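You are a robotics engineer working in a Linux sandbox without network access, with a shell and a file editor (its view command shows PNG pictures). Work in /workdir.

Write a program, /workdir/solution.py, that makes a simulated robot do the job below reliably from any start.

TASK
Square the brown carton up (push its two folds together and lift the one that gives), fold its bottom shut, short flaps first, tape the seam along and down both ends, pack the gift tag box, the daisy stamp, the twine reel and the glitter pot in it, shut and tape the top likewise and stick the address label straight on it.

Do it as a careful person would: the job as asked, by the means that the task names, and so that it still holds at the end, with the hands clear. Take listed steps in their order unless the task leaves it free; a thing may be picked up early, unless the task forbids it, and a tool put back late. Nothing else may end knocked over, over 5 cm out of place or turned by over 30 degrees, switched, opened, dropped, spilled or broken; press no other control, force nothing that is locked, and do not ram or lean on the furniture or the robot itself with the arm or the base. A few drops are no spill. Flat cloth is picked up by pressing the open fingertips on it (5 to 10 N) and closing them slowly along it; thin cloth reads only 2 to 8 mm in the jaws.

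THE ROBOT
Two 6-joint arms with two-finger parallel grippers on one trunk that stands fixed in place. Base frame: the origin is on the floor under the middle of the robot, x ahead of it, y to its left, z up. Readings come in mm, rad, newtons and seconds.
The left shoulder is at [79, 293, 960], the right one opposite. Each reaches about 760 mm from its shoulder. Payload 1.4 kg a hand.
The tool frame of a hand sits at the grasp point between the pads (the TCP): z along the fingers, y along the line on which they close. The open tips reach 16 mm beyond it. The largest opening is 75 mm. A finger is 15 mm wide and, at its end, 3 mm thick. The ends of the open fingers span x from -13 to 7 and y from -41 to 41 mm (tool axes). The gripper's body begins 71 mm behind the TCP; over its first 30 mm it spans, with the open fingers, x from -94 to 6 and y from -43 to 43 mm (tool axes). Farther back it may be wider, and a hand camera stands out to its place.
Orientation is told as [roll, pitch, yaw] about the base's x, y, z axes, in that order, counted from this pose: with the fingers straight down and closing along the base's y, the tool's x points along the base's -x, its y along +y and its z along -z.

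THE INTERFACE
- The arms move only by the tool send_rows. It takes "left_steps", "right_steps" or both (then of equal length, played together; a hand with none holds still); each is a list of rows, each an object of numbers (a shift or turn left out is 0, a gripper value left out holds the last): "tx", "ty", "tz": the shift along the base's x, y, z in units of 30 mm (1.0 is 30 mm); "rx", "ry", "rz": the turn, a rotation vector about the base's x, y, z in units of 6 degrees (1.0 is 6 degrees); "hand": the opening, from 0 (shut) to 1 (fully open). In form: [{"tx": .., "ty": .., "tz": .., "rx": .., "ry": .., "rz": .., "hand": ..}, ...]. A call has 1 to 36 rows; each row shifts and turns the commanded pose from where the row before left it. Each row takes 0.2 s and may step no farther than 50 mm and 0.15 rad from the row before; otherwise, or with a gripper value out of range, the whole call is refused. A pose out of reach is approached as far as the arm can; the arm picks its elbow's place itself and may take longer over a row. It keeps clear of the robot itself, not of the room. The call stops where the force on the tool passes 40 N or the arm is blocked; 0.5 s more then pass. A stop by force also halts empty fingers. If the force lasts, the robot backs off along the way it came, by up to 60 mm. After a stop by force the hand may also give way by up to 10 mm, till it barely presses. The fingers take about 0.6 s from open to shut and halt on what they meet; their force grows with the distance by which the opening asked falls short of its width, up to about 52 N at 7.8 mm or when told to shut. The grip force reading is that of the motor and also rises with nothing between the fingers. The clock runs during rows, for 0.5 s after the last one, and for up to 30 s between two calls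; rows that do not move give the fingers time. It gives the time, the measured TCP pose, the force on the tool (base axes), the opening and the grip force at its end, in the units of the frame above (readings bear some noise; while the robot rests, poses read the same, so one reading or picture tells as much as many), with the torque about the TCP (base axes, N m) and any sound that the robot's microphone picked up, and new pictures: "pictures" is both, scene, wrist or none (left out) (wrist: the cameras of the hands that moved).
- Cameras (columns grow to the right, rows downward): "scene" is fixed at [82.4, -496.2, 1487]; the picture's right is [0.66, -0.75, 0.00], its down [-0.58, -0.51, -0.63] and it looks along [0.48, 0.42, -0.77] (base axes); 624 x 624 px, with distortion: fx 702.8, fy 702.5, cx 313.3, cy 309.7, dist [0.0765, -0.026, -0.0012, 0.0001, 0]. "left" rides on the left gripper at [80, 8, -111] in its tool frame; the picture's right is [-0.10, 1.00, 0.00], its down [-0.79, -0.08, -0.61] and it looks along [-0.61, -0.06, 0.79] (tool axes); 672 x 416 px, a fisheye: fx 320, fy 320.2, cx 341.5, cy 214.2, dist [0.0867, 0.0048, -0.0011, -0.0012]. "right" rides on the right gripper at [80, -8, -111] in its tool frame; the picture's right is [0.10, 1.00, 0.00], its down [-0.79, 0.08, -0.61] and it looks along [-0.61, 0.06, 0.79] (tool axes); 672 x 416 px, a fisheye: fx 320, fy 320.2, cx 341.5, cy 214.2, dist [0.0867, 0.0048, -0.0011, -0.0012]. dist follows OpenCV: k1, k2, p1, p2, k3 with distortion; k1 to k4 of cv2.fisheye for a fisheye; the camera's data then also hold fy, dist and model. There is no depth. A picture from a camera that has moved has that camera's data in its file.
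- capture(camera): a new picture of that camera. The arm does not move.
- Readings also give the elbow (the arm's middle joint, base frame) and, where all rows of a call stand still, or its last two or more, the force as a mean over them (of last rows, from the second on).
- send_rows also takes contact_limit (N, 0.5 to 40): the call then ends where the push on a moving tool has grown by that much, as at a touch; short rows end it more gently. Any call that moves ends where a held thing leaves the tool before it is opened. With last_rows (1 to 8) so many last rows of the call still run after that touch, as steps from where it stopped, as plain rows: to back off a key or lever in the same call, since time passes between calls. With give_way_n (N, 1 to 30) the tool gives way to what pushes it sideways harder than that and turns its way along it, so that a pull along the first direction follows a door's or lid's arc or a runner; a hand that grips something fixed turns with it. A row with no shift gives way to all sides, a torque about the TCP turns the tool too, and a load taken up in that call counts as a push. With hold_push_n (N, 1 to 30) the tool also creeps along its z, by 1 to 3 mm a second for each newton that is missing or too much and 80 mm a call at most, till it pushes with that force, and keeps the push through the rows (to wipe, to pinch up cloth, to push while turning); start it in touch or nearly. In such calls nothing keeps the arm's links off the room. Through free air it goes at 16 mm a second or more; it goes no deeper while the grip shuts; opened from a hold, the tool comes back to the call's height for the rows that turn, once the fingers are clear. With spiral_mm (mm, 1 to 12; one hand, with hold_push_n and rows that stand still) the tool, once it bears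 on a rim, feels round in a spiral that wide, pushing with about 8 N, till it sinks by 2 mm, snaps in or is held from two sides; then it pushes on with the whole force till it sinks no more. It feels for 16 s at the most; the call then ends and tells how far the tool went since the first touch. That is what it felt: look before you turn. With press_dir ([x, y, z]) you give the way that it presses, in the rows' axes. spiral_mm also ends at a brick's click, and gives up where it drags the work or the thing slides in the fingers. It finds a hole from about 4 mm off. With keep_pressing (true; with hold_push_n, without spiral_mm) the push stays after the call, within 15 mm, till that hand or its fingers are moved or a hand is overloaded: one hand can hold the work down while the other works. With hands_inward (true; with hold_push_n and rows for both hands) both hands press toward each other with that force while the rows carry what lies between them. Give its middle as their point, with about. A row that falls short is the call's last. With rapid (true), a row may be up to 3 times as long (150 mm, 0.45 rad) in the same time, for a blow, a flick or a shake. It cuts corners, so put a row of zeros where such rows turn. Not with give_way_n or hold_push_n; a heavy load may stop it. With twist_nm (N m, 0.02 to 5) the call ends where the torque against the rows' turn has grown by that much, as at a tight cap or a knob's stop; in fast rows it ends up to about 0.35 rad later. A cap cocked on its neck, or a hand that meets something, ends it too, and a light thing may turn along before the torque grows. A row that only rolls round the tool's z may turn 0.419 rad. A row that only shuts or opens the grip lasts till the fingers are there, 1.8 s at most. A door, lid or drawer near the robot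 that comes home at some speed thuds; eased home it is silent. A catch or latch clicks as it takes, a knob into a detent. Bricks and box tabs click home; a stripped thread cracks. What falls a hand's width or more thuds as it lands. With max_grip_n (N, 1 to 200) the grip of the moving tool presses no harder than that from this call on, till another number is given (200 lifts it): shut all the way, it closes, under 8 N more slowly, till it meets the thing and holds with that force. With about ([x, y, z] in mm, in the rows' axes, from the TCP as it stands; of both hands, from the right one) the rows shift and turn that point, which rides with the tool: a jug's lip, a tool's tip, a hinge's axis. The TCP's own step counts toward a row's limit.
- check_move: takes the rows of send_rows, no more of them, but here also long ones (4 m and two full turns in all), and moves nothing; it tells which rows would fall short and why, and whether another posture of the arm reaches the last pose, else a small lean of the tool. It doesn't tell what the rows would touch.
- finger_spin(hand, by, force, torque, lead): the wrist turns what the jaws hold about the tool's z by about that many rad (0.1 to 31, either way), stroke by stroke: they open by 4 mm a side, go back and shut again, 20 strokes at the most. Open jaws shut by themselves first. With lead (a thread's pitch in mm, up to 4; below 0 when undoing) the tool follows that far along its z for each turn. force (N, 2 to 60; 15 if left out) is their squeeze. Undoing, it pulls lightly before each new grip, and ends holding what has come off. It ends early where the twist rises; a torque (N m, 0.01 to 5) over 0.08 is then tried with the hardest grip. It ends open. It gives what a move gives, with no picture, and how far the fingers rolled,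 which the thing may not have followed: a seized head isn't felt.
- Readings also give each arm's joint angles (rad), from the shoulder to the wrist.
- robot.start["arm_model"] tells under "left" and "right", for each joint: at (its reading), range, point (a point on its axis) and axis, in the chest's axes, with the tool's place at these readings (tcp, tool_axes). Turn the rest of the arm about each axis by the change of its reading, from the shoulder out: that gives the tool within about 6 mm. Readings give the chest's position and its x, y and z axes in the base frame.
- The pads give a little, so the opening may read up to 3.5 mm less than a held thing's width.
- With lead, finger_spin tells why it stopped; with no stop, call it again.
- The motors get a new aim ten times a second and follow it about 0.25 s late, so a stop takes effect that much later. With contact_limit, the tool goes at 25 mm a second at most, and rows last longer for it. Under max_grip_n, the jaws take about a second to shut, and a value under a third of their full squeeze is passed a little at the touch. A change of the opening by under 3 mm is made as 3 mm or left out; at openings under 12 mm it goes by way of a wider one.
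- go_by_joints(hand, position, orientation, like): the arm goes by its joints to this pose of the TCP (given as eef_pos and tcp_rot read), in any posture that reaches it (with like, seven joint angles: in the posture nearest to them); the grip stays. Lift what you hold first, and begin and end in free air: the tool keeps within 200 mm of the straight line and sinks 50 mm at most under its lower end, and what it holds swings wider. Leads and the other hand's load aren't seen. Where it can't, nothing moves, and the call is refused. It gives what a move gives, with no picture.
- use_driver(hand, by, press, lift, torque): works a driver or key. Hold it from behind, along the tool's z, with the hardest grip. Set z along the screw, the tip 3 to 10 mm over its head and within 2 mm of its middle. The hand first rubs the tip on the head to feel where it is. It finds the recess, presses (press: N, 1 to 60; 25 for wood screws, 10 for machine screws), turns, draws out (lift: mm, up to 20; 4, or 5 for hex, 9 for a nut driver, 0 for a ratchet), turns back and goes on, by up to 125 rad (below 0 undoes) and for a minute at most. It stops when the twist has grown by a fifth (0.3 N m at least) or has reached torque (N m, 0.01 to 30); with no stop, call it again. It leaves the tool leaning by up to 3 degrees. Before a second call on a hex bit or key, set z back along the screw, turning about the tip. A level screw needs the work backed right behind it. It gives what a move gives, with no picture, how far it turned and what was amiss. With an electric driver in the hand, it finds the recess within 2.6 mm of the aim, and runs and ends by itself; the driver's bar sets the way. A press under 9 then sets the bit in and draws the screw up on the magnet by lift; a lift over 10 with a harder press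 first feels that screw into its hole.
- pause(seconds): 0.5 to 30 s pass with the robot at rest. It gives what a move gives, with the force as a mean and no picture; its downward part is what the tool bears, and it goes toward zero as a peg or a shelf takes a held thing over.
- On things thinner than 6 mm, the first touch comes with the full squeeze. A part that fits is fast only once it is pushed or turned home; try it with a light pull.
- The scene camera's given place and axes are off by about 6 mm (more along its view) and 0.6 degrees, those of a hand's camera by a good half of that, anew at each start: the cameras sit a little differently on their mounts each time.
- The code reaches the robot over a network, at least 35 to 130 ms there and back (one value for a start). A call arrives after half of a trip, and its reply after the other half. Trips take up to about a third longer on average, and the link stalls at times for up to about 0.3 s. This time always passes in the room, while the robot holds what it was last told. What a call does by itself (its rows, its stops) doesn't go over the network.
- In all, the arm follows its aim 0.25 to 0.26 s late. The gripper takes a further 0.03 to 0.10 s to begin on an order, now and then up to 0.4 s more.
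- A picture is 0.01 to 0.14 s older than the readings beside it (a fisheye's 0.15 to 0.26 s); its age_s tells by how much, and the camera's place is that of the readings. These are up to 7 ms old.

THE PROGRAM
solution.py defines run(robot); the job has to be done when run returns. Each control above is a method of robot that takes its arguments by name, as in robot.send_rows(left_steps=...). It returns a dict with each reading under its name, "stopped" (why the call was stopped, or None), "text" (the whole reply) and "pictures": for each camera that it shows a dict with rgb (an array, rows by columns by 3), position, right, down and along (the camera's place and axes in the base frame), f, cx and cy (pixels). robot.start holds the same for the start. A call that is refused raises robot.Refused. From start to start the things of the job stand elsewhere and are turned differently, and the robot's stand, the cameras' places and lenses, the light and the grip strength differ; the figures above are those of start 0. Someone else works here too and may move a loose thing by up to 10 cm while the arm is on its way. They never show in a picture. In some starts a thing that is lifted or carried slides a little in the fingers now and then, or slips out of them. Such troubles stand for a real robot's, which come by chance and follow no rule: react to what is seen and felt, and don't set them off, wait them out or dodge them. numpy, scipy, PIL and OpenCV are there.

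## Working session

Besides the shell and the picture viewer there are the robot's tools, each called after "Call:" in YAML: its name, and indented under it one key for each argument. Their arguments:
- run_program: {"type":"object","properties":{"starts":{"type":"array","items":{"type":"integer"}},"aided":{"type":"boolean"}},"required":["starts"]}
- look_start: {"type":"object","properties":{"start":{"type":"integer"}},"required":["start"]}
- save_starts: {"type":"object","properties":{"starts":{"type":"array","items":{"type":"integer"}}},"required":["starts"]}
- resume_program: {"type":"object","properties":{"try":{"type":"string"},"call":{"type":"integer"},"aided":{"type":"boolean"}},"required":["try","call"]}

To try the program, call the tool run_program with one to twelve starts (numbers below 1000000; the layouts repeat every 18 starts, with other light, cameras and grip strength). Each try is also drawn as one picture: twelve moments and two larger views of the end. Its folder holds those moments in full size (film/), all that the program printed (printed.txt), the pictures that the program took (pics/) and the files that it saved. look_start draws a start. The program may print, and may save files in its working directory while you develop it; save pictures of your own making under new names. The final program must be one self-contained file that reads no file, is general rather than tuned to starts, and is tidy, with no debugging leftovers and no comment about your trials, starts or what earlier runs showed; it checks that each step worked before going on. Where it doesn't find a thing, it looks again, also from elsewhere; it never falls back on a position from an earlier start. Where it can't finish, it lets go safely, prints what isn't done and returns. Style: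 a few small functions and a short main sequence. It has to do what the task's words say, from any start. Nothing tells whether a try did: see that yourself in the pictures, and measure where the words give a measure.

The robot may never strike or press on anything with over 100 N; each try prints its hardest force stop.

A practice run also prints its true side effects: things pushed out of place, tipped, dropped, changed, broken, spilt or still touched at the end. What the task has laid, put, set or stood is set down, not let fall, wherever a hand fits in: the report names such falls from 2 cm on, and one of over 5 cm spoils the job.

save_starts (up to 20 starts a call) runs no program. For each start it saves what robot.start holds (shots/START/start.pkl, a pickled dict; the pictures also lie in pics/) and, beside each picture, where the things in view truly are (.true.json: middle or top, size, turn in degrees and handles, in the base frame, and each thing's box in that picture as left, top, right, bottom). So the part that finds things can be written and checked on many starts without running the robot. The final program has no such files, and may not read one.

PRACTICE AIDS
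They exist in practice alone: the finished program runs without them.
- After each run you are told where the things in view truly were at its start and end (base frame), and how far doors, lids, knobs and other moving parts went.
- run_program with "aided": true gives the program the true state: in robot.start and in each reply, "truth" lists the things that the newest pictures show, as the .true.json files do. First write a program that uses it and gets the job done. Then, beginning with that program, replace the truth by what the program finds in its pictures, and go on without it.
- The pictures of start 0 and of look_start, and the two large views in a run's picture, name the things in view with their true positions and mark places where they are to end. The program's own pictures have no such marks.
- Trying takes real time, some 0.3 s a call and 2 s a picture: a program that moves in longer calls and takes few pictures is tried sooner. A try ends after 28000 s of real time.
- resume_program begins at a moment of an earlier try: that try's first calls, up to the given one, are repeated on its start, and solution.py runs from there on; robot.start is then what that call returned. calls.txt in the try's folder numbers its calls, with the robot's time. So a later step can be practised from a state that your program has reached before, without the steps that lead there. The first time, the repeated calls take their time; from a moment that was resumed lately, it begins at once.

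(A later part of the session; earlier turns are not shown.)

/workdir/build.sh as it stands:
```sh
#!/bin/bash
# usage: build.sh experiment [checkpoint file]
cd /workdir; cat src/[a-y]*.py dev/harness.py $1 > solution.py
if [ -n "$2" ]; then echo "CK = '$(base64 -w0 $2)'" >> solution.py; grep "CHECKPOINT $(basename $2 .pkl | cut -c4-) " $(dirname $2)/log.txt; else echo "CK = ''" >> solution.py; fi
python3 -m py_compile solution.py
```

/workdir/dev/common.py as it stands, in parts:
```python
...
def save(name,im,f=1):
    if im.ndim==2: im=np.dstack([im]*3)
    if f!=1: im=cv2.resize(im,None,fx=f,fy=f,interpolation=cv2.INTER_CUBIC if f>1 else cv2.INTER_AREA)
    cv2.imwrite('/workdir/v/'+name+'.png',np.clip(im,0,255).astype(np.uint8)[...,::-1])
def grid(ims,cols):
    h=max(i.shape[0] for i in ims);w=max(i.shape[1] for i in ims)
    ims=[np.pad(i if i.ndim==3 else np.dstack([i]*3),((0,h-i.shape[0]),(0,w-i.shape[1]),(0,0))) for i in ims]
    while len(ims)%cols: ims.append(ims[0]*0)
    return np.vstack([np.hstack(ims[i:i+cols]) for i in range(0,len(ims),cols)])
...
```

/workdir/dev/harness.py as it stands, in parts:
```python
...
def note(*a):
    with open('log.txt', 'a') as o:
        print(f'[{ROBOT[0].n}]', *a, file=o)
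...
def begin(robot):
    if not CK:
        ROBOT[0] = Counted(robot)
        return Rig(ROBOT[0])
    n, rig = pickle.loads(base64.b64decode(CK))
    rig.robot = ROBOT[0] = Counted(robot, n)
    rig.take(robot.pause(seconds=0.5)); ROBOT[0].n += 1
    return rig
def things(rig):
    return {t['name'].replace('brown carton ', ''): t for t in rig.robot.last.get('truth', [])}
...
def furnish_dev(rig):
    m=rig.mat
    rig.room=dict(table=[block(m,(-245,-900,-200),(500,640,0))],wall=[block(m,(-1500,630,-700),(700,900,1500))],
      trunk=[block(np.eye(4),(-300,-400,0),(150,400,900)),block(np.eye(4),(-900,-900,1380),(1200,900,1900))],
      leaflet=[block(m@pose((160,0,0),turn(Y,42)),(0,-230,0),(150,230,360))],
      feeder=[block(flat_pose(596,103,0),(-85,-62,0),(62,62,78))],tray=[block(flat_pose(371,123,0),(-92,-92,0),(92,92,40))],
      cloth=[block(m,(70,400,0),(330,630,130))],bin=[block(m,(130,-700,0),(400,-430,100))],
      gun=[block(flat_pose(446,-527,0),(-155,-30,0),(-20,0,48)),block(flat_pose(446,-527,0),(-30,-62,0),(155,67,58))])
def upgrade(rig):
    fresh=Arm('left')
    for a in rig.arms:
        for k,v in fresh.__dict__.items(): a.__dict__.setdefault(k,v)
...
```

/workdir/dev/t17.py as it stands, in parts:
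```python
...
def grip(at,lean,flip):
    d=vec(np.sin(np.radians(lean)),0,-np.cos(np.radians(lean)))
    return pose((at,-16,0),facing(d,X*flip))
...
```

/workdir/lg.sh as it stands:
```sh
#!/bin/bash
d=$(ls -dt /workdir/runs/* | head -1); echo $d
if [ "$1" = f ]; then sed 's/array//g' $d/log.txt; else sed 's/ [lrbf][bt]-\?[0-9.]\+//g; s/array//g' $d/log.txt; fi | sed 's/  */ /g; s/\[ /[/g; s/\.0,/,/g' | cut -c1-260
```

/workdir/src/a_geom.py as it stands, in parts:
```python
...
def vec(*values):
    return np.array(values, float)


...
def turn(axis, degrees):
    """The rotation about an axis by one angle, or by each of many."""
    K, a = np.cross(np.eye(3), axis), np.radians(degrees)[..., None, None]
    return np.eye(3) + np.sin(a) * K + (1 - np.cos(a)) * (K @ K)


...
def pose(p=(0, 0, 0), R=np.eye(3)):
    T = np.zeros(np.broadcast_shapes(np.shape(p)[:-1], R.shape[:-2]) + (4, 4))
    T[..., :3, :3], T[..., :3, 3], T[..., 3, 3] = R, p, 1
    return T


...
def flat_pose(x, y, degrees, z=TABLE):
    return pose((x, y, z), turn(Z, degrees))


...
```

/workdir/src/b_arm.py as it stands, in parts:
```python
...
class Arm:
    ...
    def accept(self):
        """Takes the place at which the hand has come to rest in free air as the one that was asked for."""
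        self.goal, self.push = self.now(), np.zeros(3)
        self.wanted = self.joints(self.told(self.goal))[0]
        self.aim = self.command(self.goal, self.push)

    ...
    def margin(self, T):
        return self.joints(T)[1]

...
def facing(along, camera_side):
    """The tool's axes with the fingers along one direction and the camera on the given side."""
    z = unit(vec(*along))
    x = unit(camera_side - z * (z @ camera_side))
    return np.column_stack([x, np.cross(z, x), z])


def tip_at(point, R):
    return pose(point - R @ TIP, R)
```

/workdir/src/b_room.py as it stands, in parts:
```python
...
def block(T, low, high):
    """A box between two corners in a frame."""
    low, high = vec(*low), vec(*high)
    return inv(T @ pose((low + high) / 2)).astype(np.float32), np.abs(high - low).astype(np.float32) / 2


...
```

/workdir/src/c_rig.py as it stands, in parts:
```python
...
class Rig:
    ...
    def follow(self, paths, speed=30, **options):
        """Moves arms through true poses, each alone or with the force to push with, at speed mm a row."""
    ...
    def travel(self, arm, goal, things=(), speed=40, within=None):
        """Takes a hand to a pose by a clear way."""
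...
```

Call:
resume_program:
  try: "runs/012_start16"
  call: 56
  aided: true

```text
start 16: the program ran to its end; ended at 303 s after 124 calls; force stops 0; side effects: carton left is still touched; picture: runs/031_start16/film.png
truly, at the start (base frame, mm): brown carton middle [425.0, -140.0, 742.0], turned -90.0 degrees; gift tag box middle [422.0, 160.0, 758.0], turned -90.0 degrees; brown carton inside top [380.0, -140.0, 818.0], turned -90.0 degrees; daisy stamp middle [338.0, 83.0, 756.0], turned -90.0 degrees; twine reel middle [338.0, 167.0, 761.0], turned -90.0 degrees; glitter pot middle [422.0, 75.0, 761.0], turned -90.0 degrees; address label middle [579.0, 105.0, 815.0], turned -90.0 degrees; brown carton left bottom flap middle [340.0, -110.0, 748.0], turned to 0.0 degrees (shut 90.0, open 0.0); brown carton front bottom flap middle [336.0, -140.0, 742.0], turned to 0.0 degrees (shut 90.0, open 0.0); picking tray middle [380.0, 125.0, 746.0], turned -90.0 degrees; brown carton left wall middle [425.0, -110.0, 748.0], turned to 2.0 degrees (shut 90.0, open 0.0); brown carton back bottom flap middle [336.0, -290.0, 751.0], turned to 0.0 degrees (shut 90.0, open 0.0); brown carton left top flap middle [510.0, -110.0, 748.0], turned to 0.0 degrees (shut 90.0, open 0.0); brown carton back wall middle [425.0, -290.0, 751.0], turned to 178.0 degrees (shut 90.0, open 0.0); brown carton front top flap middle [514.0, -140.0, 742.0], turned to 0.0 degrees (shut 90.0, open 0.0); brown carton right bottom flap middle [340.0, -320.0, 744.0], turned to -0.0 degrees (shut 90.0, open 0.0)
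truly, at the end (base frame, mm): brown carton middle [427.0, -150.0, 742.0], turned -87.0 degrees; gift tag box middle [422.0, 160.0, 758.0], turned -90.0 degrees; brown carton inside top [382.0, -152.0, 818.0], turned -87.0 degrees; daisy stamp middle [338.0, 83.0, 756.0], turned -90.0 degrees; twine reel middle [338.0, 167.0, 761.0], turned -90.0 degrees; glitter pot middle [422.0, 75.0, 761.0], turned -90.0 degrees; address label middle [579.0, 105.0, 815.0], turned -90.0 degrees; brown carton back wall middle [433.0, -300.0, 751.0], turned to 178.0 degrees (shut 90.0, open 0.0); brown carton back bottom flap middle [345.0, -304.0, 751.0], turned to 0.0 degrees (shut 90.0, open 0.0); brown carton left wall middle [425.0, -120.0, 748.0], turned to 2.0 degrees (shut 90.0, open 0.0); brown carton right wall middle [435.0, -330.0, 744.0], turned to 2.0 degrees (shut 90.0, open 0.0); brown carton right bottom flap middle [350.0, -334.0, 744.0], turned to 0.1 degrees (shut 90.0, open 0.0); brown carton left bottom flap middle [340.0, -124.0, 748.0], turned to 0.0 degrees (shut 90.0, open 0.0); brown carton left top flap middle [510.0, -116.0, 748.0], turned to 0.0 degrees (shut 90.0, open 0.0); brown carton front bottom flap middle [338.0, -154.0, 742.0], turned to 0.2 degrees (shut 90.0, open 0.0); brown carton back top flap middle [522.0, -296.0, 751.0], turned to 0.0 degrees (shut 90.0, open 0.0)
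truly, parts that move: brown carton left bottom flap turns from 90 (shut) to 0 (open) degrees: 0 at the start, 0 to 0 on the way, 0 at the end; brown carton front bottom flap turns from 90 (shut) to 0 (open) degrees: 0 at the start, 0 to 0.2 on the way, 0.2 at the end; brown carton left wall turns from 90 (shut) to 0 (open) degrees: 2 at the start, 2 to 2 on the way, 2 at the end; brown carton back bottom flap turns from 90 (shut) to 0 (open) degrees: 0 at the start, 0 to 0 on the way, 0 at the end; brown carton left top flap turns from 90 (shut) to 0 (open) degrees: 0 at the start, 0 to 0 on the way, 0 at the end; brown carton back wall turns from 90 (shut) to 0 (open) degrees: 178 at the start, 178 to 178 on the way, 178 at the end; brown carton front top flap turns from 90 (shut) to 0 (open) degrees: 0 at the start, 0 to 0 on the way, 0 at the end; brown carton right bottom flap turns from 90 (shut) to 0 (open) degrees: -0 at the start, -0 to 0.1 on the way, 0.1 at the end
```

```bash
cd /workdir; ./lg.sh f | sed 's/np.float64//g; s/\(\.[0-9]\)[0-9]*/\1/g'
```

```text
/workdir/runs/031_start16
[71] -x25 open 0.3 [0.4 -0.6 56.9] [5.4 7.3 15.6] [424, -141, 742.0]
[83] -x10 open 0.7 [0.9 -0.2 56.1] [5.9 6.3 14.7] [424, -142, 742.0]
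[95] -x25 shut 0.3 [1.6 0.3 58.1] [4.5 6.3 16.1] [424, -149, 742.0]
[107] +x25 open 0.6 [1.3 -0. 57.1] [7.4 13.1 7.5] [424, -149, 742.0]
[119] +x38 open 0.4 [2. -0. 55.5] [6.5 10.9 7.2] [427, -151, 742.0]
[131] side25 0.9 [5.2 -0.2 61.1] [6.7 7.8 7. ] [427, -151, 742.0]
[143] side55 0.5 [4.8 -0.5 60.3] [6.6 6.6 32. ] [425, -152, 742.0]
[155] side25-x15 0.5 [4.8 0.5 60.9] [8.4 6.8 12.3] [430, -151, 742.0]
[167] side25+x25 0.6 [3.1 -0.1 60. ] [8.8 11.8 9.1] [426, -150, 742.0]
[179] inner25 0.7 [5.2 -0.8 61.4] [8.7 9.2 11.3] [427, -150, 742.0]
```

```bash
cd /workdir; ls runs/029_start16/film; sed -n 8,14p runs/029_start16/trace.txt | cut -c1-420; python3 - <<'E'
import sys; sys.path.insert(0,'dev')
from common import *
fs=sorted(glob.glob('runs/029_start16/film/*'))
save('a',grid([cv2.imread(f)[0:300,170:470,::-1] for f in fs[2:5]],3),1.7)
E
```

```text
00_266s.png
01_267s.png
02_267s.png
03_281s.png
04_289s.png
05_289s.png
06_295s.png
07_295s.png
08_300s.png
09_316s.png
10_316s.png
11_318s.png
192 t=285.3 pause [('seconds', 0.5)] stopped=None  
193 t=286.4 send_rows [('right_steps', 2), ('left_steps', 2)] stopped=None L [438.8, -52.4, 981.2] F[-4.9, 5.0, -1.2] w48.5 R [469.1, -273.5, 972.7] F[6.8, -6.7, 1.2] w0.0 
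194 t=287.5 pause [('seconds', 0.5)] stopped=None  
195 t=288.6 send_rows [('right_steps', 2), ('left_steps', 2)] stopped=None L [446.5, -68.3, 976.2] F[-7.0, 5.3, -1.9] w48.8 R [459.7, -257.2, 968.4] F[1.3, -2.3, -0.6] w0.0 
196 t=288.6 capture [('camera', 'scene')] stopped=None  
197 t=289.8 send_rows [('right_steps', 2), ('left_steps', 2)] stopped=None L [446.8, -80.6, 967.0] F[-5.5, 4.4, -1.6] w48.8 R [458.9, -244.2, 959.4] F[3.3, -2.7, 0.9] w0.0 
198 t=291.0 pause [('seconds', 0.5)] stopped=None  
```

View /workdir/v/a.png

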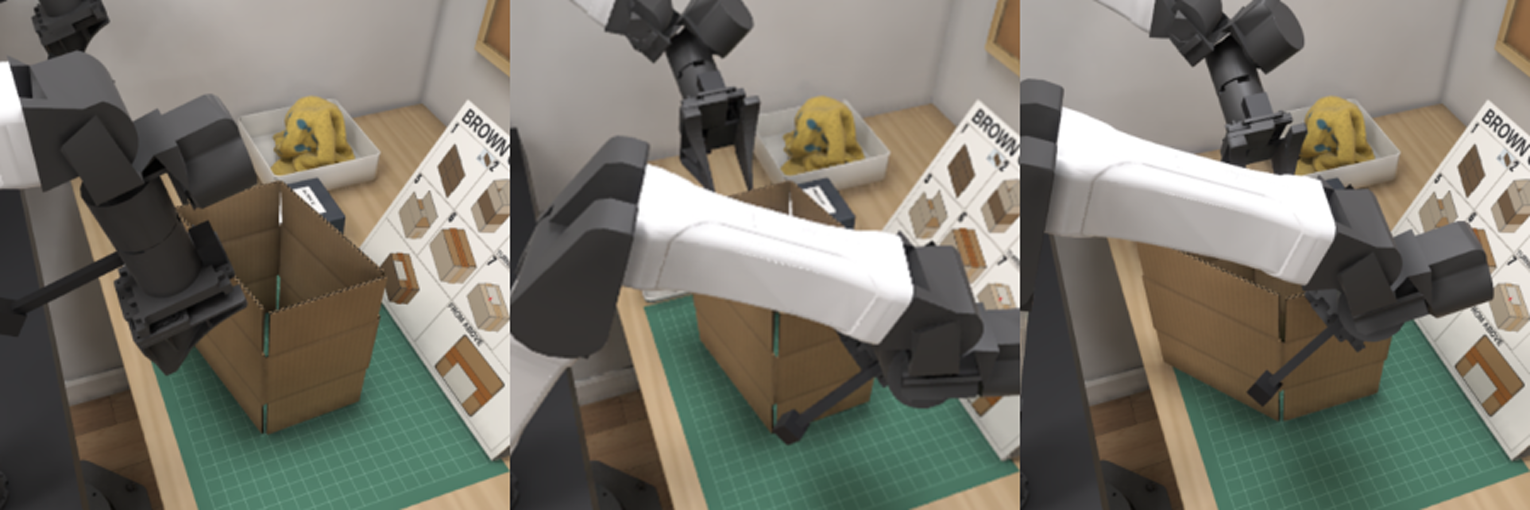

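```bash
cd /workdir; cat > dev/e1.py <<'E'

def run(robot):
    rig=begin(robot); upgrade(rig); furnish_dev(rig)
    R,L=rig.arms
    L.accept();R.accept()
    flat=[block(flat_pose(416,-142,0),(-130,-260,0),(130,110,12))]
    rig.grip({L:1}); RL=facing((0.2,0.3,-0.9),-Y)
    rig.travel(L,tip_at(vec(416,-300,775),RL),flat,within=2)
    rig.follow({L:[tip_at(vec(416,-300,750),RL),(tip_at(vec(416,-300,745),RL),-20*Z)]},speed=8)
    def drag(T,N,d):
        out=[];at=[]
        for s in (1,-1,1):
            rig.follow({R:[(pose(s*25*d)@T,-N*Z)]},speed=8); out.append(R.force); at.append(R.reading[:3,3]@d)
        rig.follow({R:[(T,-N*Z)]})
        return vec((out[1]-out[2])@d/2,(out[1][2]+out[2][2])/2,at[2]-at[1])
    base=facing((0,0,-1),-X)
    for name,op,Rm,e,x in (('wall -x25',0.65,turn(Y,20)@base,vec(-11,0,16),400),('flap -x25',0.65,turn(Y,20)@base,vec(-11,0,16),335),
                       ('wall +x25',0.65,turn(Y,-20)@base,vec(7,0,16),416),('flap +x25',0.65,turn(Y,-20)@base,vec(7,0,16),340)):
        rig.grip({R:op}); d=Y
        T=pose(vec(x,-105,748)-Rm@e,Rm)
        try: rig.travel(R,pose((0,0,25))@T,flat)
        except Trouble as x: note(name,x); continue
        free=drag(pose((0,0,25))@T,0,d)
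        rig.follow({R:[T,(T,-5*Z)]},speed=8)
        note(name,R.margin(T).round(2),free,drag(T,5,d),drag(T,1,d),things(rig)['brown carton']['centre'])
        rig.follow({R:[T,pose((0,0,25))@T]},speed=8); R.accept()
E
./build.sh dev/e1.py runs/012_start16/ck_cal.pkl
```

```text
[56] CHECKPOINT cal t 74.8
```

Call:
resume_program:
  try: "runs/012_start16"
  call: 56
  aided: true

```text
start 16: the program ran to its end; ended at 191 s after 68 calls; force stops 0; side effects: carton back is still touched; picture: runs/032_start16/film.png
truly, at the start (base frame, mm): brown carton middle [425.0, -140.0, 742.0], turned -90.0 degrees; gift tag box middle [422.0, 160.0, 758.0], turned -90.0 degrees; brown carton inside top [380.0, -140.0, 818.0], turned -90.0 degrees; daisy stamp middle [338.0, 83.0, 756.0], turned -90.0 degrees; twine reel middle [338.0, 167.0, 761.0], turned -90.0 degrees; glitter pot middle [422.0, 75.0, 761.0], turned -90.0 degrees; address label middle [579.0, 105.0, 815.0], turned -90.0 degrees; brown carton left bottom flap middle [340.0, -110.0, 748.0], turned to 0.0 degrees (shut 90.0, open 0.0); brown carton front bottom flap middle [336.0, -140.0, 742.0], turned to 0.0 degrees (shut 90.0, open 0.0); picking tray middle [380.0, 125.0, 746.0], turned -90.0 degrees; brown carton left wall middle [425.0, -110.0, 748.0], turned to 2.0 degrees (shut 90.0, open 0.0); brown carton back bottom flap middle [336.0, -290.0, 751.0], turned to 0.0 degrees (shut 90.0, open 0.0); brown carton left top flap middle [510.0, -110.0, 748.0], turned to 0.0 degrees (shut 90.0, open 0.0); brown carton back wall middle [425.0, -290.0, 751.0], turned to 178.0 degrees (shut 90.0, open 0.0); brown carton front top flap middle [514.0, -140.0, 742.0], turned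 to 0.0 degrees (shut 90.0, open 0.0); brown carton right bottom flap middle [340.0, -320.0, 744.0], turned to -0.0 degrees (shut 90.0, open 0.0)
truly, at the end (base frame, mm): brown carton middle [425.0, -140.0, 745.0], turned -90.0 degrees; gift tag box middle [422.0, 160.0, 758.0], turned -90.0 degrees; brown carton inside top [381.0, -143.0, 822.0], turned -90.0 degrees; daisy stamp middle [338.0, 83.0, 756.0], turned -90.0 degrees; twine reel middle [338.0, 167.0, 761.0], turned -90.0 degrees; glitter pot middle [422.0, 75.0, 761.0], turned -90.0 degrees; address label middle [579.0, 105.0, 815.0], turned -90.0 degrees; brown carton back wall middle [425.0, -290.0, 749.0], turned to 178.0 degrees (shut 90.0, open 0.0); brown carton right wall middle [425.0, -320.0, 742.0], turned to 2.0 degrees (shut 90.0, open 0.0); brown carton left bottom flap middle [340.0, -110.0, 753.0], turned to 0.3 degrees (shut 90.0, open 0.0); brown carton front bottom flap middle [336.0, -140.0, 745.0], turned to 0.0 degrees (shut 90.0, open 0.0); brown carton left wall middle [425.0, -110.0, 753.0], turned to 2.0 degrees (shut 90.0, open 0.0); brown carton right bottom flap middle [340.0, -320.0, 742.0], turned to 0.2 degrees (shut 90.0, open 0.0); brown carton back bottom flap middle [336.0, -290.0, 749.0], turned to 0.0 degrees (shut 90.0, open 0.0); brown carton right top flap middle [510.0, -320.0, 742.0], turned to 0.0 degrees (shut 90.0, open 0.0); brown carton back top flap middle [514.0, -290.0, 749.0], turned to 0.0 degrees (shut 90.0, open 0.0)
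truly, parts that move: brown carton left bottom flap turns from 90 (shut) to 0 (open) degrees: 0 at the start, 0 to 0.3 on the way, 0.3 at the end; brown carton front bottom flap turns from 90 (shut) to 0 (open) degrees: 0 at the start, 0 to 0.1 on the way, 0 at the end; brown carton left wall turns from 90 (shut) to 0 (open) degrees: 2 at the start, 2 to 2 on the way, 2 at the end; brown carton back bottom flap turns from 90 (shut) to 0 (open) degrees: 0 at the start, 0 to 0 on the way, 0 at the end; brown carton left top flap turns from 90 (shut) to 0 (open) degrees: 0 at the start, 0 to 0 on the way, 0 at the end; brown carton back wall turns from 90 (shut) to 0 (open) degrees: 178 at the start, 178 to 178 on the way, 178 at the end; brown carton front top flap turns from 90 (shut) to 0 (open) degrees: 0 at the start, 0 to 0 on the way, -0 at the end; brown carton right bottom flap turns from 90 (shut) to 0 (open) degrees: -0 at the start, -0 to 0.2 on the way, 0.2 at the end
```

```bash
cd /workdir; ./lg.sh f | sed 's/np.float64//g; s/\(\.[0-9]\)[0-9]*/\1/g'
```

```text
/workdir/runs/032_start16
[61] OUT OF REACH left -0.1 [382.5 -21.5 843. ] [-0.6 1.4 -1.3 1.7 -0.2 -0.6]
[62] OUT OF REACH left -0.1 [403.3 -6.7 862.6] [-0.6 1.3 -1.3 1.7 -0.2 -0.5]
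[63] OUT OF REACH left -0.1 [349.2 -50.7 787.7] [-0.7 1.5 -1.3 1.6 -0.3 -0.7]
[64] OUT OF REACH left -0.1 [354.7 -41.4 791.3] [-0.7 1.5 -1.3 1.7 -0.3 -0.6]
[65] OUT OF REACH left -0.0 [341.8 -60.2 789. ] [-0.7 1.5 -1.3 1.6 -0.3 -0.7]
[66] OUT OF REACH left -0.0 [341.6 -60.1 782. ] [-0.7 1.5 -1.3 1.6 -0.3 -0.7]
[67] OUT OF REACH left -0.0 [359.4 -37.8 745.2] [-0.7 1.6 -1.3 1.6 -0.2 -0.6]
[68] OUT OF REACH left -0.0 [354. -46.8 745.2] [-0.7 1.6 -1.3 1.6 -0.2 -0.7]
[69] OUT OF REACH left -0.0 [359.4 -37.8 745.2] [-0.7 1.6 -1.3 1.6 -0.2 -0.6]
[70] OUT OF REACH left -0.0 [346.9 -56.9 745.2] [-0.7 1.6 -1.3 1.6 -0.2 -0.7]
[71] OUT OF REACH left -0.0 [355.7 -40.9 761.8] [-0.7 1.5 -1.3 1.6 -0.3 -0.6]
[72] OUT OF REACH left -0.0 [350.3 -49.9 762. ] [-0.7 1.5 -1.3 1.6 -0.3 -0.7]
[73] OUT OF REACH left -0.0 [355.7 -40.9 761.8] [-0.7 1.5 -1.3 1.6 -0.3 -0.6]
[74] OUT OF REACH left -0.0 [343.2 -60.1 762.1] [-0.7 1.5 -1.3 1.6 -0.3 -0.7]
[75] wall -x25 -0.7 [-3.6 -0.7 19. ] [-4.2 -0.3 21.7] [-1.8 -1.1 23.7] [425, -140, 745.0]
[75] OUT OF REACH left -0.1 [341.9 -59.5 796.8] [-0.7 1.5 -1.3 1.6 -0.3 -0.7]
[77] OUT OF REACH left -0.1 [342.7 -66.1 819.2] [-0.8 1.4 -1.3 1.7 -0.3 -0.7]
[78] OUT OF REACH left -0.1 [352.7 -56.3 825.2] [-0.7 1.4 -1.3 1.7 -0.3 -0.7]
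[79] OUT OF REACH left -0.0 [321.4 -80.7 790.4] [-0.8 1.5 -1.3 1.6 -0.3 -0.7]
[80] OUT OF REACH left -0.1 [328. -72.1 794.9] [-0.8 1.5 -1.3 1.6 -0.3 -0.7]
[81] OUT OF REACH left -0.0 [313.3 -89.8 792.1] [-0.8 1.5 -1.3 1.6 -0.3 -0.8]
[82] OUT OF REACH left -0.0 [313.1 -89.6 784.1] [-0.8 1.5 -1.3 1.6 -0.3 -0.8]
[83] OUT OF REACH left -0.0 [332.4 -67.7 745.3] [-0.8 1.6 -1.3 1.6 -0.2 -0.7]
[84] OUT OF REACH left -0.0 [326.5 -76.4 745.4] [-0.8 1.6 -1.3 1.5 -0.3 -0.7]
[85] OUT OF REACH left -0.0 [332.4 -67.7 745.3] [-0.8 1.6 -1.3 1.6 -0.2 -0.7]
[86] OUT OF REACH left -0.0 [318.4 -85.9 745.5] [-0.8 1.6 -1.3 1.5 -0.3 -0.8]
[87] OUT OF REACH left -0.0 [328.8 -71.2 762.3] [-0.8 1.5 -1.3 1.6 -0.3 -0.7]
[88] OUT OF REACH left -0.0 [322.9 -79.9 762.4] [-0.8 1.5 -1.3 1.6 -0.3 -0.7]
[89] OUT OF REACH left -0.0 [328.8 -71.2 762.3] [-0.8 1.5 -1.3 1.6 -0.3 -0.7]
[90] OUT OF REACH left -0.0 [314.8 -89.6 762.7] [-0.8 1.5 -1.3 1.6 -0.3 -0.8]
[91] flap -x25 -0.3 [-2.8 0. 14.5] [-3.3 0.1 19.5] [-2.2 -0.2 20.4] [425, -140, 745.0]
[91] OUT OF REACH left -0.0 [313.1 -89.2 799.4] [-0.8 1.5 -1.3 1.6 -0.3 -0.8]
[95] OUT OF REACH left -0.0 [419.7 -132.9 790.3] [-0.9 1.4 -1.3 1.2 0.2 -0.8]
[96] OUT OF REACH left -0.0 [427.2 -129.2 797.7] [-0.9 1.3 -1.2 1.1 0.2 -0.8]
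[100] OUT OF REACH left -0.0 [409.8 -122.3 739.5] [-0.9 1.5 -1.3 1.2 0.2 -0.8]
[104] OUT OF REACH left -0.0 [419.4 -132.7 760.4] [-0.9 1.5 -1.3 1.2 0.2 -0.8]
[107] wall +x25 0.1 [6. 0.3 50.7] [9.2 7.8 18.6] [9.4 4. 27.4] [425, -140, 745.0]
[123] flap +x25 0.6 [6. -0.3 50.8] [7.4 5.4 7.2] [6.7 0.7 17.6] [425, -140, 745.0]
```

```bash
cd /workdir; ls; ls src dev runs | head -120; wc -l src/*.py dev/*.py
```

```text
__pycache__
build.sh
dev
lg.sh
pics
runs
shots
solution.py
src
start0
truthtab.py
v
dev:
calres.pkl
calsets.pkl
common.py
e1.py
e2.py
e_cal.py
fake.py
harness.py
kfit.py
mats.pkl
sheet.py
t1.py
t10.py
t11.py
t12.py
t13.py
t14.py
t15.py
t16.py
t17.py
t18.py
t2.py
t3.py
t4.py
t5.py
t6.py
t7.py
t8.py
t9.py
trace.txt

runs:
002_start1
003_start16
004_start16
004_start5
005_start16
006_start16
007_start16
008_start16
009_start16
010_start16
011_start16
012_start16
013_start16
014_start16
015_start16
016_start16
017_start16
018_start16
019_start16
020_start16
021_start16
022_start16
023_start16
024_start16
025_start16
026_start16
027_start16
028_start16
029_start16
030_start16
031_start16
032_start16

src:
a_geom.py
b_arm.py
b_room.py
c_rig.py
d_mat.py
e_cal.py
f_carton.py
g_gun.py
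  120 src/a_geom.py
  135 src/b_arm.py
  109 src/b_room.py
  115 src/c_rig.py
  161 src/d_mat.py
   58 src/e_cal.py
  114 src/f_carton.py
   33 src/g_gun.py
   31 dev/common.py
   26 dev/e1.py
   27 dev/e2.py
   29 dev/e_cal.py
   57 dev/fake.py
  111 dev/harness.py
    9 dev/kfit.py
   16 dev/sheet.py
   14 dev/t1.py
   25 dev/t10.py
   18 dev/t11.py
    9 dev/t12.py
   12 dev/t13.py
   11 dev/t14.py
   16 dev/t15.py
   24 dev/t16.py
   27 dev/t17.py
   13 dev/t18.py
   17 dev/t2.py
   15 dev/t3.py
    7 dev/t4.py
   17 dev/t5.py
   20 dev/t6.py
   40 dev/t7.py
   17 dev/t8.py
   28 dev/t9.py
 1481 total
```

```bash
cd /workdir; cat src/a_geom.py src/b_arm.py
```

```text
import itertools

import cv2
import numpy as np
from scipy import ndimage
from scipy.optimize import least_squares
from scipy.spatial.transform import Rotation

TABLE = 740.0
X, Y, Z = np.eye(3)
DOWN = np.diag([-1.0, 1.0, -1.0])


class Trouble(Exception):
    """A step could not be done."""


# ---------------------------------------------------------------- geometry

def vec(*values):
    return np.array(values, float)


def unit(v):
    return v / np.linalg.norm(v, axis=-1, keepdims=True)


def turn(axis, degrees):
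    """The rotation about an axis by one angle, or by each of many."""
    K, a = np.cross(np.eye(3), axis), np.radians(degrees)[..., None, None]
    return np.eye(3) + np.sin(a) * K + (1 - np.cos(a)) * (K @ K)


def rotvec(R):
    return Rotation.from_matrix(R).as_rotvec()


def pose(p=(0, 0, 0), R=np.eye(3)):
    T = np.zeros(np.broadcast_shapes(np.shape(p)[:-1], R.shape[:-2]) + (4, 4))
    T[..., :3, :3], T[..., :3, 3], T[..., 3, 3] = R, p, 1
    return T


def inv(T):
    return np.linalg.inv(T)


def apply(T, points):
    return np.asarray(points, float) @ T[:3, :3].T + T[:3, 3]


def nudge(six):
    """The small motion given by a shift (mm) and a rotation vector (rad)."""
    return pose(six[:3], Rotation.from_rotvec(six[3:6]).as_matrix())


def flat_pose(x, y, degrees, z=TABLE):
    return pose((x, y, z), turn(Z, degrees))


def heading(T):
    return np.degrees(np.arctan2(T[1, 0], T[0, 0]))


def wrap(degrees, period=360):
    return (degrees + period / 2) % period - period / 2


class View:
    """A picture with the lens and the place of its camera."""

    def __init__(self, picture, T=None):
        self.rgb = picture["rgb"]
        self.focal = vec(picture["f"], picture["fy"])
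        self.centre = vec(picture["cx"], picture["cy"])
        self.dist = np.array(picture["dist"], float)
        self.fisheye = picture["model"] == "fisheye"
        axes = np.column_stack([picture[k] for k in ("right", "down", "along")])
        self.told = pose(picture["position"], Rotation.from_matrix(axes).as_matrix())
        self.T = self.told if T is None else T

    def project(self, points, T=None):
        """Pixels of points; those behind the camera land far outside the picture."""
        p = apply(inv(self.T if T is None else T), points)
        x, y, z = p[..., 0], p[..., 1], p[..., 2]
        k = self.dist
        if self.fisheye:
            r = np.hypot(x, y) + 1e-9
            a = np.arctan2(r, z)
            s = a * (1 + k[0] * a**2 + k[1] * a**4 + k[2] * a**6 + k[3] * a**8) / r
            u, v, seen = x * s, y * s, a < 1.35
        else:
            x, y = x / np.maximum(z, 1), y / np.maximum(z, 1)
            r2 = x * x + y * y
            s = 1 + k[0] * r2 + k[1] * r2**2 + k[4] * r2**3
            u = x * s + 2 * k[2] * x * y + k[3] * (r2 + 2 * x * x)
            v = y * s + k[2] * (r2 + 2 * y * y) + 2 * k[3] * x * y
            seen = r2 < 1.2
        return np.where(seen[..., None], np.stack([u, v], -1) * self.focal + self.centre, -9999.0)

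    def rays(self, pixels):
        K = vec(self.focal[0], 0, self.centre[0], 0, self.focal[1], self.centre[1], 0, 0, 1).reshape(3, 3)
        undistort = cv2.fisheye.undistortPoints if self.fisheye else cv2.undistortPoints
        xy = undistort(np.asarray(pixels, float).reshape(-1, 1, 2), K, self.dist).reshape(-1, 2)
        return unit(np.column_stack([xy, np.ones(len(xy))])) @ self.T[:3, :3].T

    def at_height(self, pixels, z):
        d = self.rays(pixels)
        return self.T[:3, 3] + d * ((z - self.T[2, 3]) / d[:, 2:])

    def sample(self, image, points, T=None):
        px = self.project(points, T).astype(np.float32)
        px = px.reshape(px.shape[0], -1, 2)
        out = cv2.remap(image, px[..., 0], px[..., 1], cv2.INTER_LINEAR)
        return out.reshape(np.shape(points)[:-1] + image.shape[2:])

    def rectify(self, image, plane, xs, ys):
        """The image as it falls on the x-y plane of a frame: rows follow ys, columns xs."""
        gx, gy = np.meshgrid(xs, ys)
        return self.sample(image, apply(plane, np.stack([gx, gy, 0 * gx], -1)))


# ---------------------------------------------------------------- arms

LINKS = vec([0, 0, 0], [20, 0, 0], [0, 0, 264], [245, 0, 60], [74, 0, 0], [0, 0, 0])
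AXES = vec(Z, Y, Y, Y, Z, X)
FLANGE = pose((166.3, 0, -44), vec([0, 0, 1], [0, 1, 0], [-1, 0, 0]))
LOW = vec(-2.5, -1.536, -1.536, -1.536, -1.536, -2.06)
HIGH = vec(2.5, 2.06, 1.483, 1.536, 1.536, 2.06)
MASSES = vec(0, 1.3, 0.9, 0.46, 0.35, 0.8)
CENTRES = vec([0, 0, 0], [0, 0, 132], [125, 0, 55], [60, 0, 0], [10, 0, 0], [80, 0, 0])
SAG = np.radians([0.07, 0.07, 0.06, 0.3, 0.45, 0.45])
STIFFNESS = vec(80, 80, 80, 10, 10, 10)
FRICTION = np.radians([0.22, 0.55, 0.4, 0.4, 0.35, 0.35])
TIP = vec(-3, 0, 16)
# Spread of an arm's unknowns: joint offsets, camera mount, stand, sag.
SPREAD = np.r_[np.radians([0.4, 0.4, 0.4, 2.5, 2.5, 2.5]), [2.5] * 3, [0.005] * 3, 15, 15, 3, 0.001, 0.001, 0.006, SAG * 0.3]


class Arm:
    """One arm: its kinematics, the errors of its readings and the pose that it was last told."""

    def __init__(self, side):
        self.side = side
        self.sign = 1 if side == "right" else -1
        self.base = vec(60, -300 * self.sign, 960)
        self.aim = None
        self.opening = 1.0
        self.errors = np.zeros(len(SPREAD))
        self.goal, self.push, self.point = None, np.zeros(3), TIP
        self.weight, self.weight_at = 0.0, TIP
        self.slack = np.zeros(6)
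        self.held = np.zeros((0, 4))

    def read(self, reply):
        def get(name):
            return np.array(reply[f"{self.side}_{name}"], float)

        self.reading = pose(get("eef_pos"), Rotation.from_euler("xyz", get("tcp_rot")).as_matrix() @ DOWN)
        self.force, self.width = get("wrist_force"), float(get("gripper_width"))
        q = get("joint angles")
        self.q = vec(self.sign * q[0], q[1], q[3] - np.pi / 2, q[4], self.sign * (np.pi / 2 - q[5]), self.sign * q[6])
        if self.aim is None:
            self.aim = self.goal = self.reading
            self.wanted = self.q

    def frames(self, q):
        """The poses of the six links and of the tool."""
        out = [pose(self.base)]
        for k in range(6):
            out.append(out[-1] @ pose(LINKS[k], turn(AXES[k], np.degrees(q[..., k]))))
        return out[1:] + [out[-1] @ FLANGE]

    def joints(self, T):
        """Joint angles for tool poses, and their least distance from a limit (negative: out of reach)."""
        W = T @ inv(FLANGE)
        x, y, z = np.moveaxis(W[..., :3, 3] - self.base, -1, 0)
        yaw = np.arctan2(y, x)
        R = turn(Z, -np.degrees(yaw)) @ W[..., :3, :3]
        swing = np.arcsin(np.clip(R[..., 1, 0], -1, 1))
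        pitch = (np.arctan2(-R[..., 2, 0], R[..., 0, 0]) + np.pi / 2) % (2 * np.pi) - np.pi / 2
        roll = np.arctan2(-R[..., 1, 2], R[..., 1, 1])
        r, h = np.hypot(x, y) - 20 - 74 * np.cos(pitch), z + 74 * np.sin(pitch)
        upper, fore, span = 264.0, np.hypot(245, 60), np.hypot(r, h)
        bend = np.arccos(np.clip((span**2 - upper**2 - fore**2) / (2 * upper * fore), -1, 1))
        shoulder = np.arctan2(r, h) - np.arctan2(fore * np.sin(bend), upper + fore * np.cos(bend))
        elbow = bend - np.arctan2(245, 60)
        q = np.stack([yaw, shoulder, elbow, pitch - shoulder - elbow, swing, roll], -1)
        return q, np.minimum(np.minimum(q - LOW, HIGH - q).min(-1), (upper + fore - 2 - span) / 100)

    def weight_torques(self, q):
        frames = np.array(self.frames(q)[:6])
        centres = np.einsum("nij,nj->ni", frames[:, :3, :3], CENTRES) + frames[:, :3, 3]
        outer = np.triu(np.ones((6, 6))) * MASSES
        moments = outer @ centres - outer.sum(1)[:, None] * frames[:, :3, 3]
        return np.einsum("ni,nij,nj->n", np.cross(moments, -0.00981 * Z), frames[:, :3, :3], AXES)

    def true(self, told=None, errors=None):
        """Where the tool really is when it reads the pose told."""
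        e = self.errors if errors is None else errors
        q = self.joints(self.reading if told is None else told)[0]
        T = self.frames(q + e[:6] + (SAG + e[18:]) * self.weight_torques(q))[-1]
        return pose(self.base) @ nudge(e[12:18]) @ pose(-self.base) @ T

    def told(self, T):
        """The reading at which the tool really has the pose T."""
        told = T
        for _ in range(3):
            told = told @ inv(self.true(told)) @ T
        return told

    def torques(self, q):
        """The joint torques (N m) that the push and the thing held ask for."""
        frames = np.array(self.frames(q))
        axes = np.einsum("nij,nj->ni", frames[:6, :3, :3], AXES)
        loads = (self.point, self.push), (self.weight_at, self.weight * Z)
        return sum((np.cross(apply(frames[6], at) - frames[:6, :3, 3], force) * axes).sum(1) for at, force in loads) / 1000

    def command(self, T, push):
        """The pose to tell, so that the soft joints bring the tool to T and it pushes there with this force."""
        q = self.joints(self.told(T))[0]
        self.slack = np.clip(self.slack + 4 * (q - self.wanted), -FRICTION, FRICTION)
        self.goal, self.push, self.wanted = T, push, q
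        return self.frames(q + self.slack + self.torques(q) * (1 / STIFFNESS + SAG))[-1]

    def accept(self):
        """Takes the place at which the hand has come to rest in free air as the one that was asked for."""
        self.goal, self.push = self.now(), np.zeros(3)
        self.wanted = self.joints(self.told(self.goal))[0]
        self.aim = self.command(self.goal, self.push)

    def now(self):
        """Where the tool really is, with the give of the links under its load."""
        return self.true(self.frames(self.q - SAG * self.torques(self.q))[-1])

    def camera(self, view, reading, errors=None):
        e = self.errors if errors is None else errors
        return self.true(reading, e) @ inv(reading) @ view.told @ nudge(e[6:12])

    def margin(self, T):
        return self.joints(T)[1]

    def bearing(self, p):
        return np.degrees(np.arctan2(p[1] - self.base[1], p[0] - self.base[0]))


def facing(along, camera_side):
    """The tool's axes with the fingers along one direction and the camera on the given side."""
    z = unit(vec(*along))
    x = unit(camera_side - z * (z @ camera_side))
    return np.column_stack([x, np.cross(z, x), z])


def tip_at(point, R):
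    return pose(point - R @ TIP, R)
```

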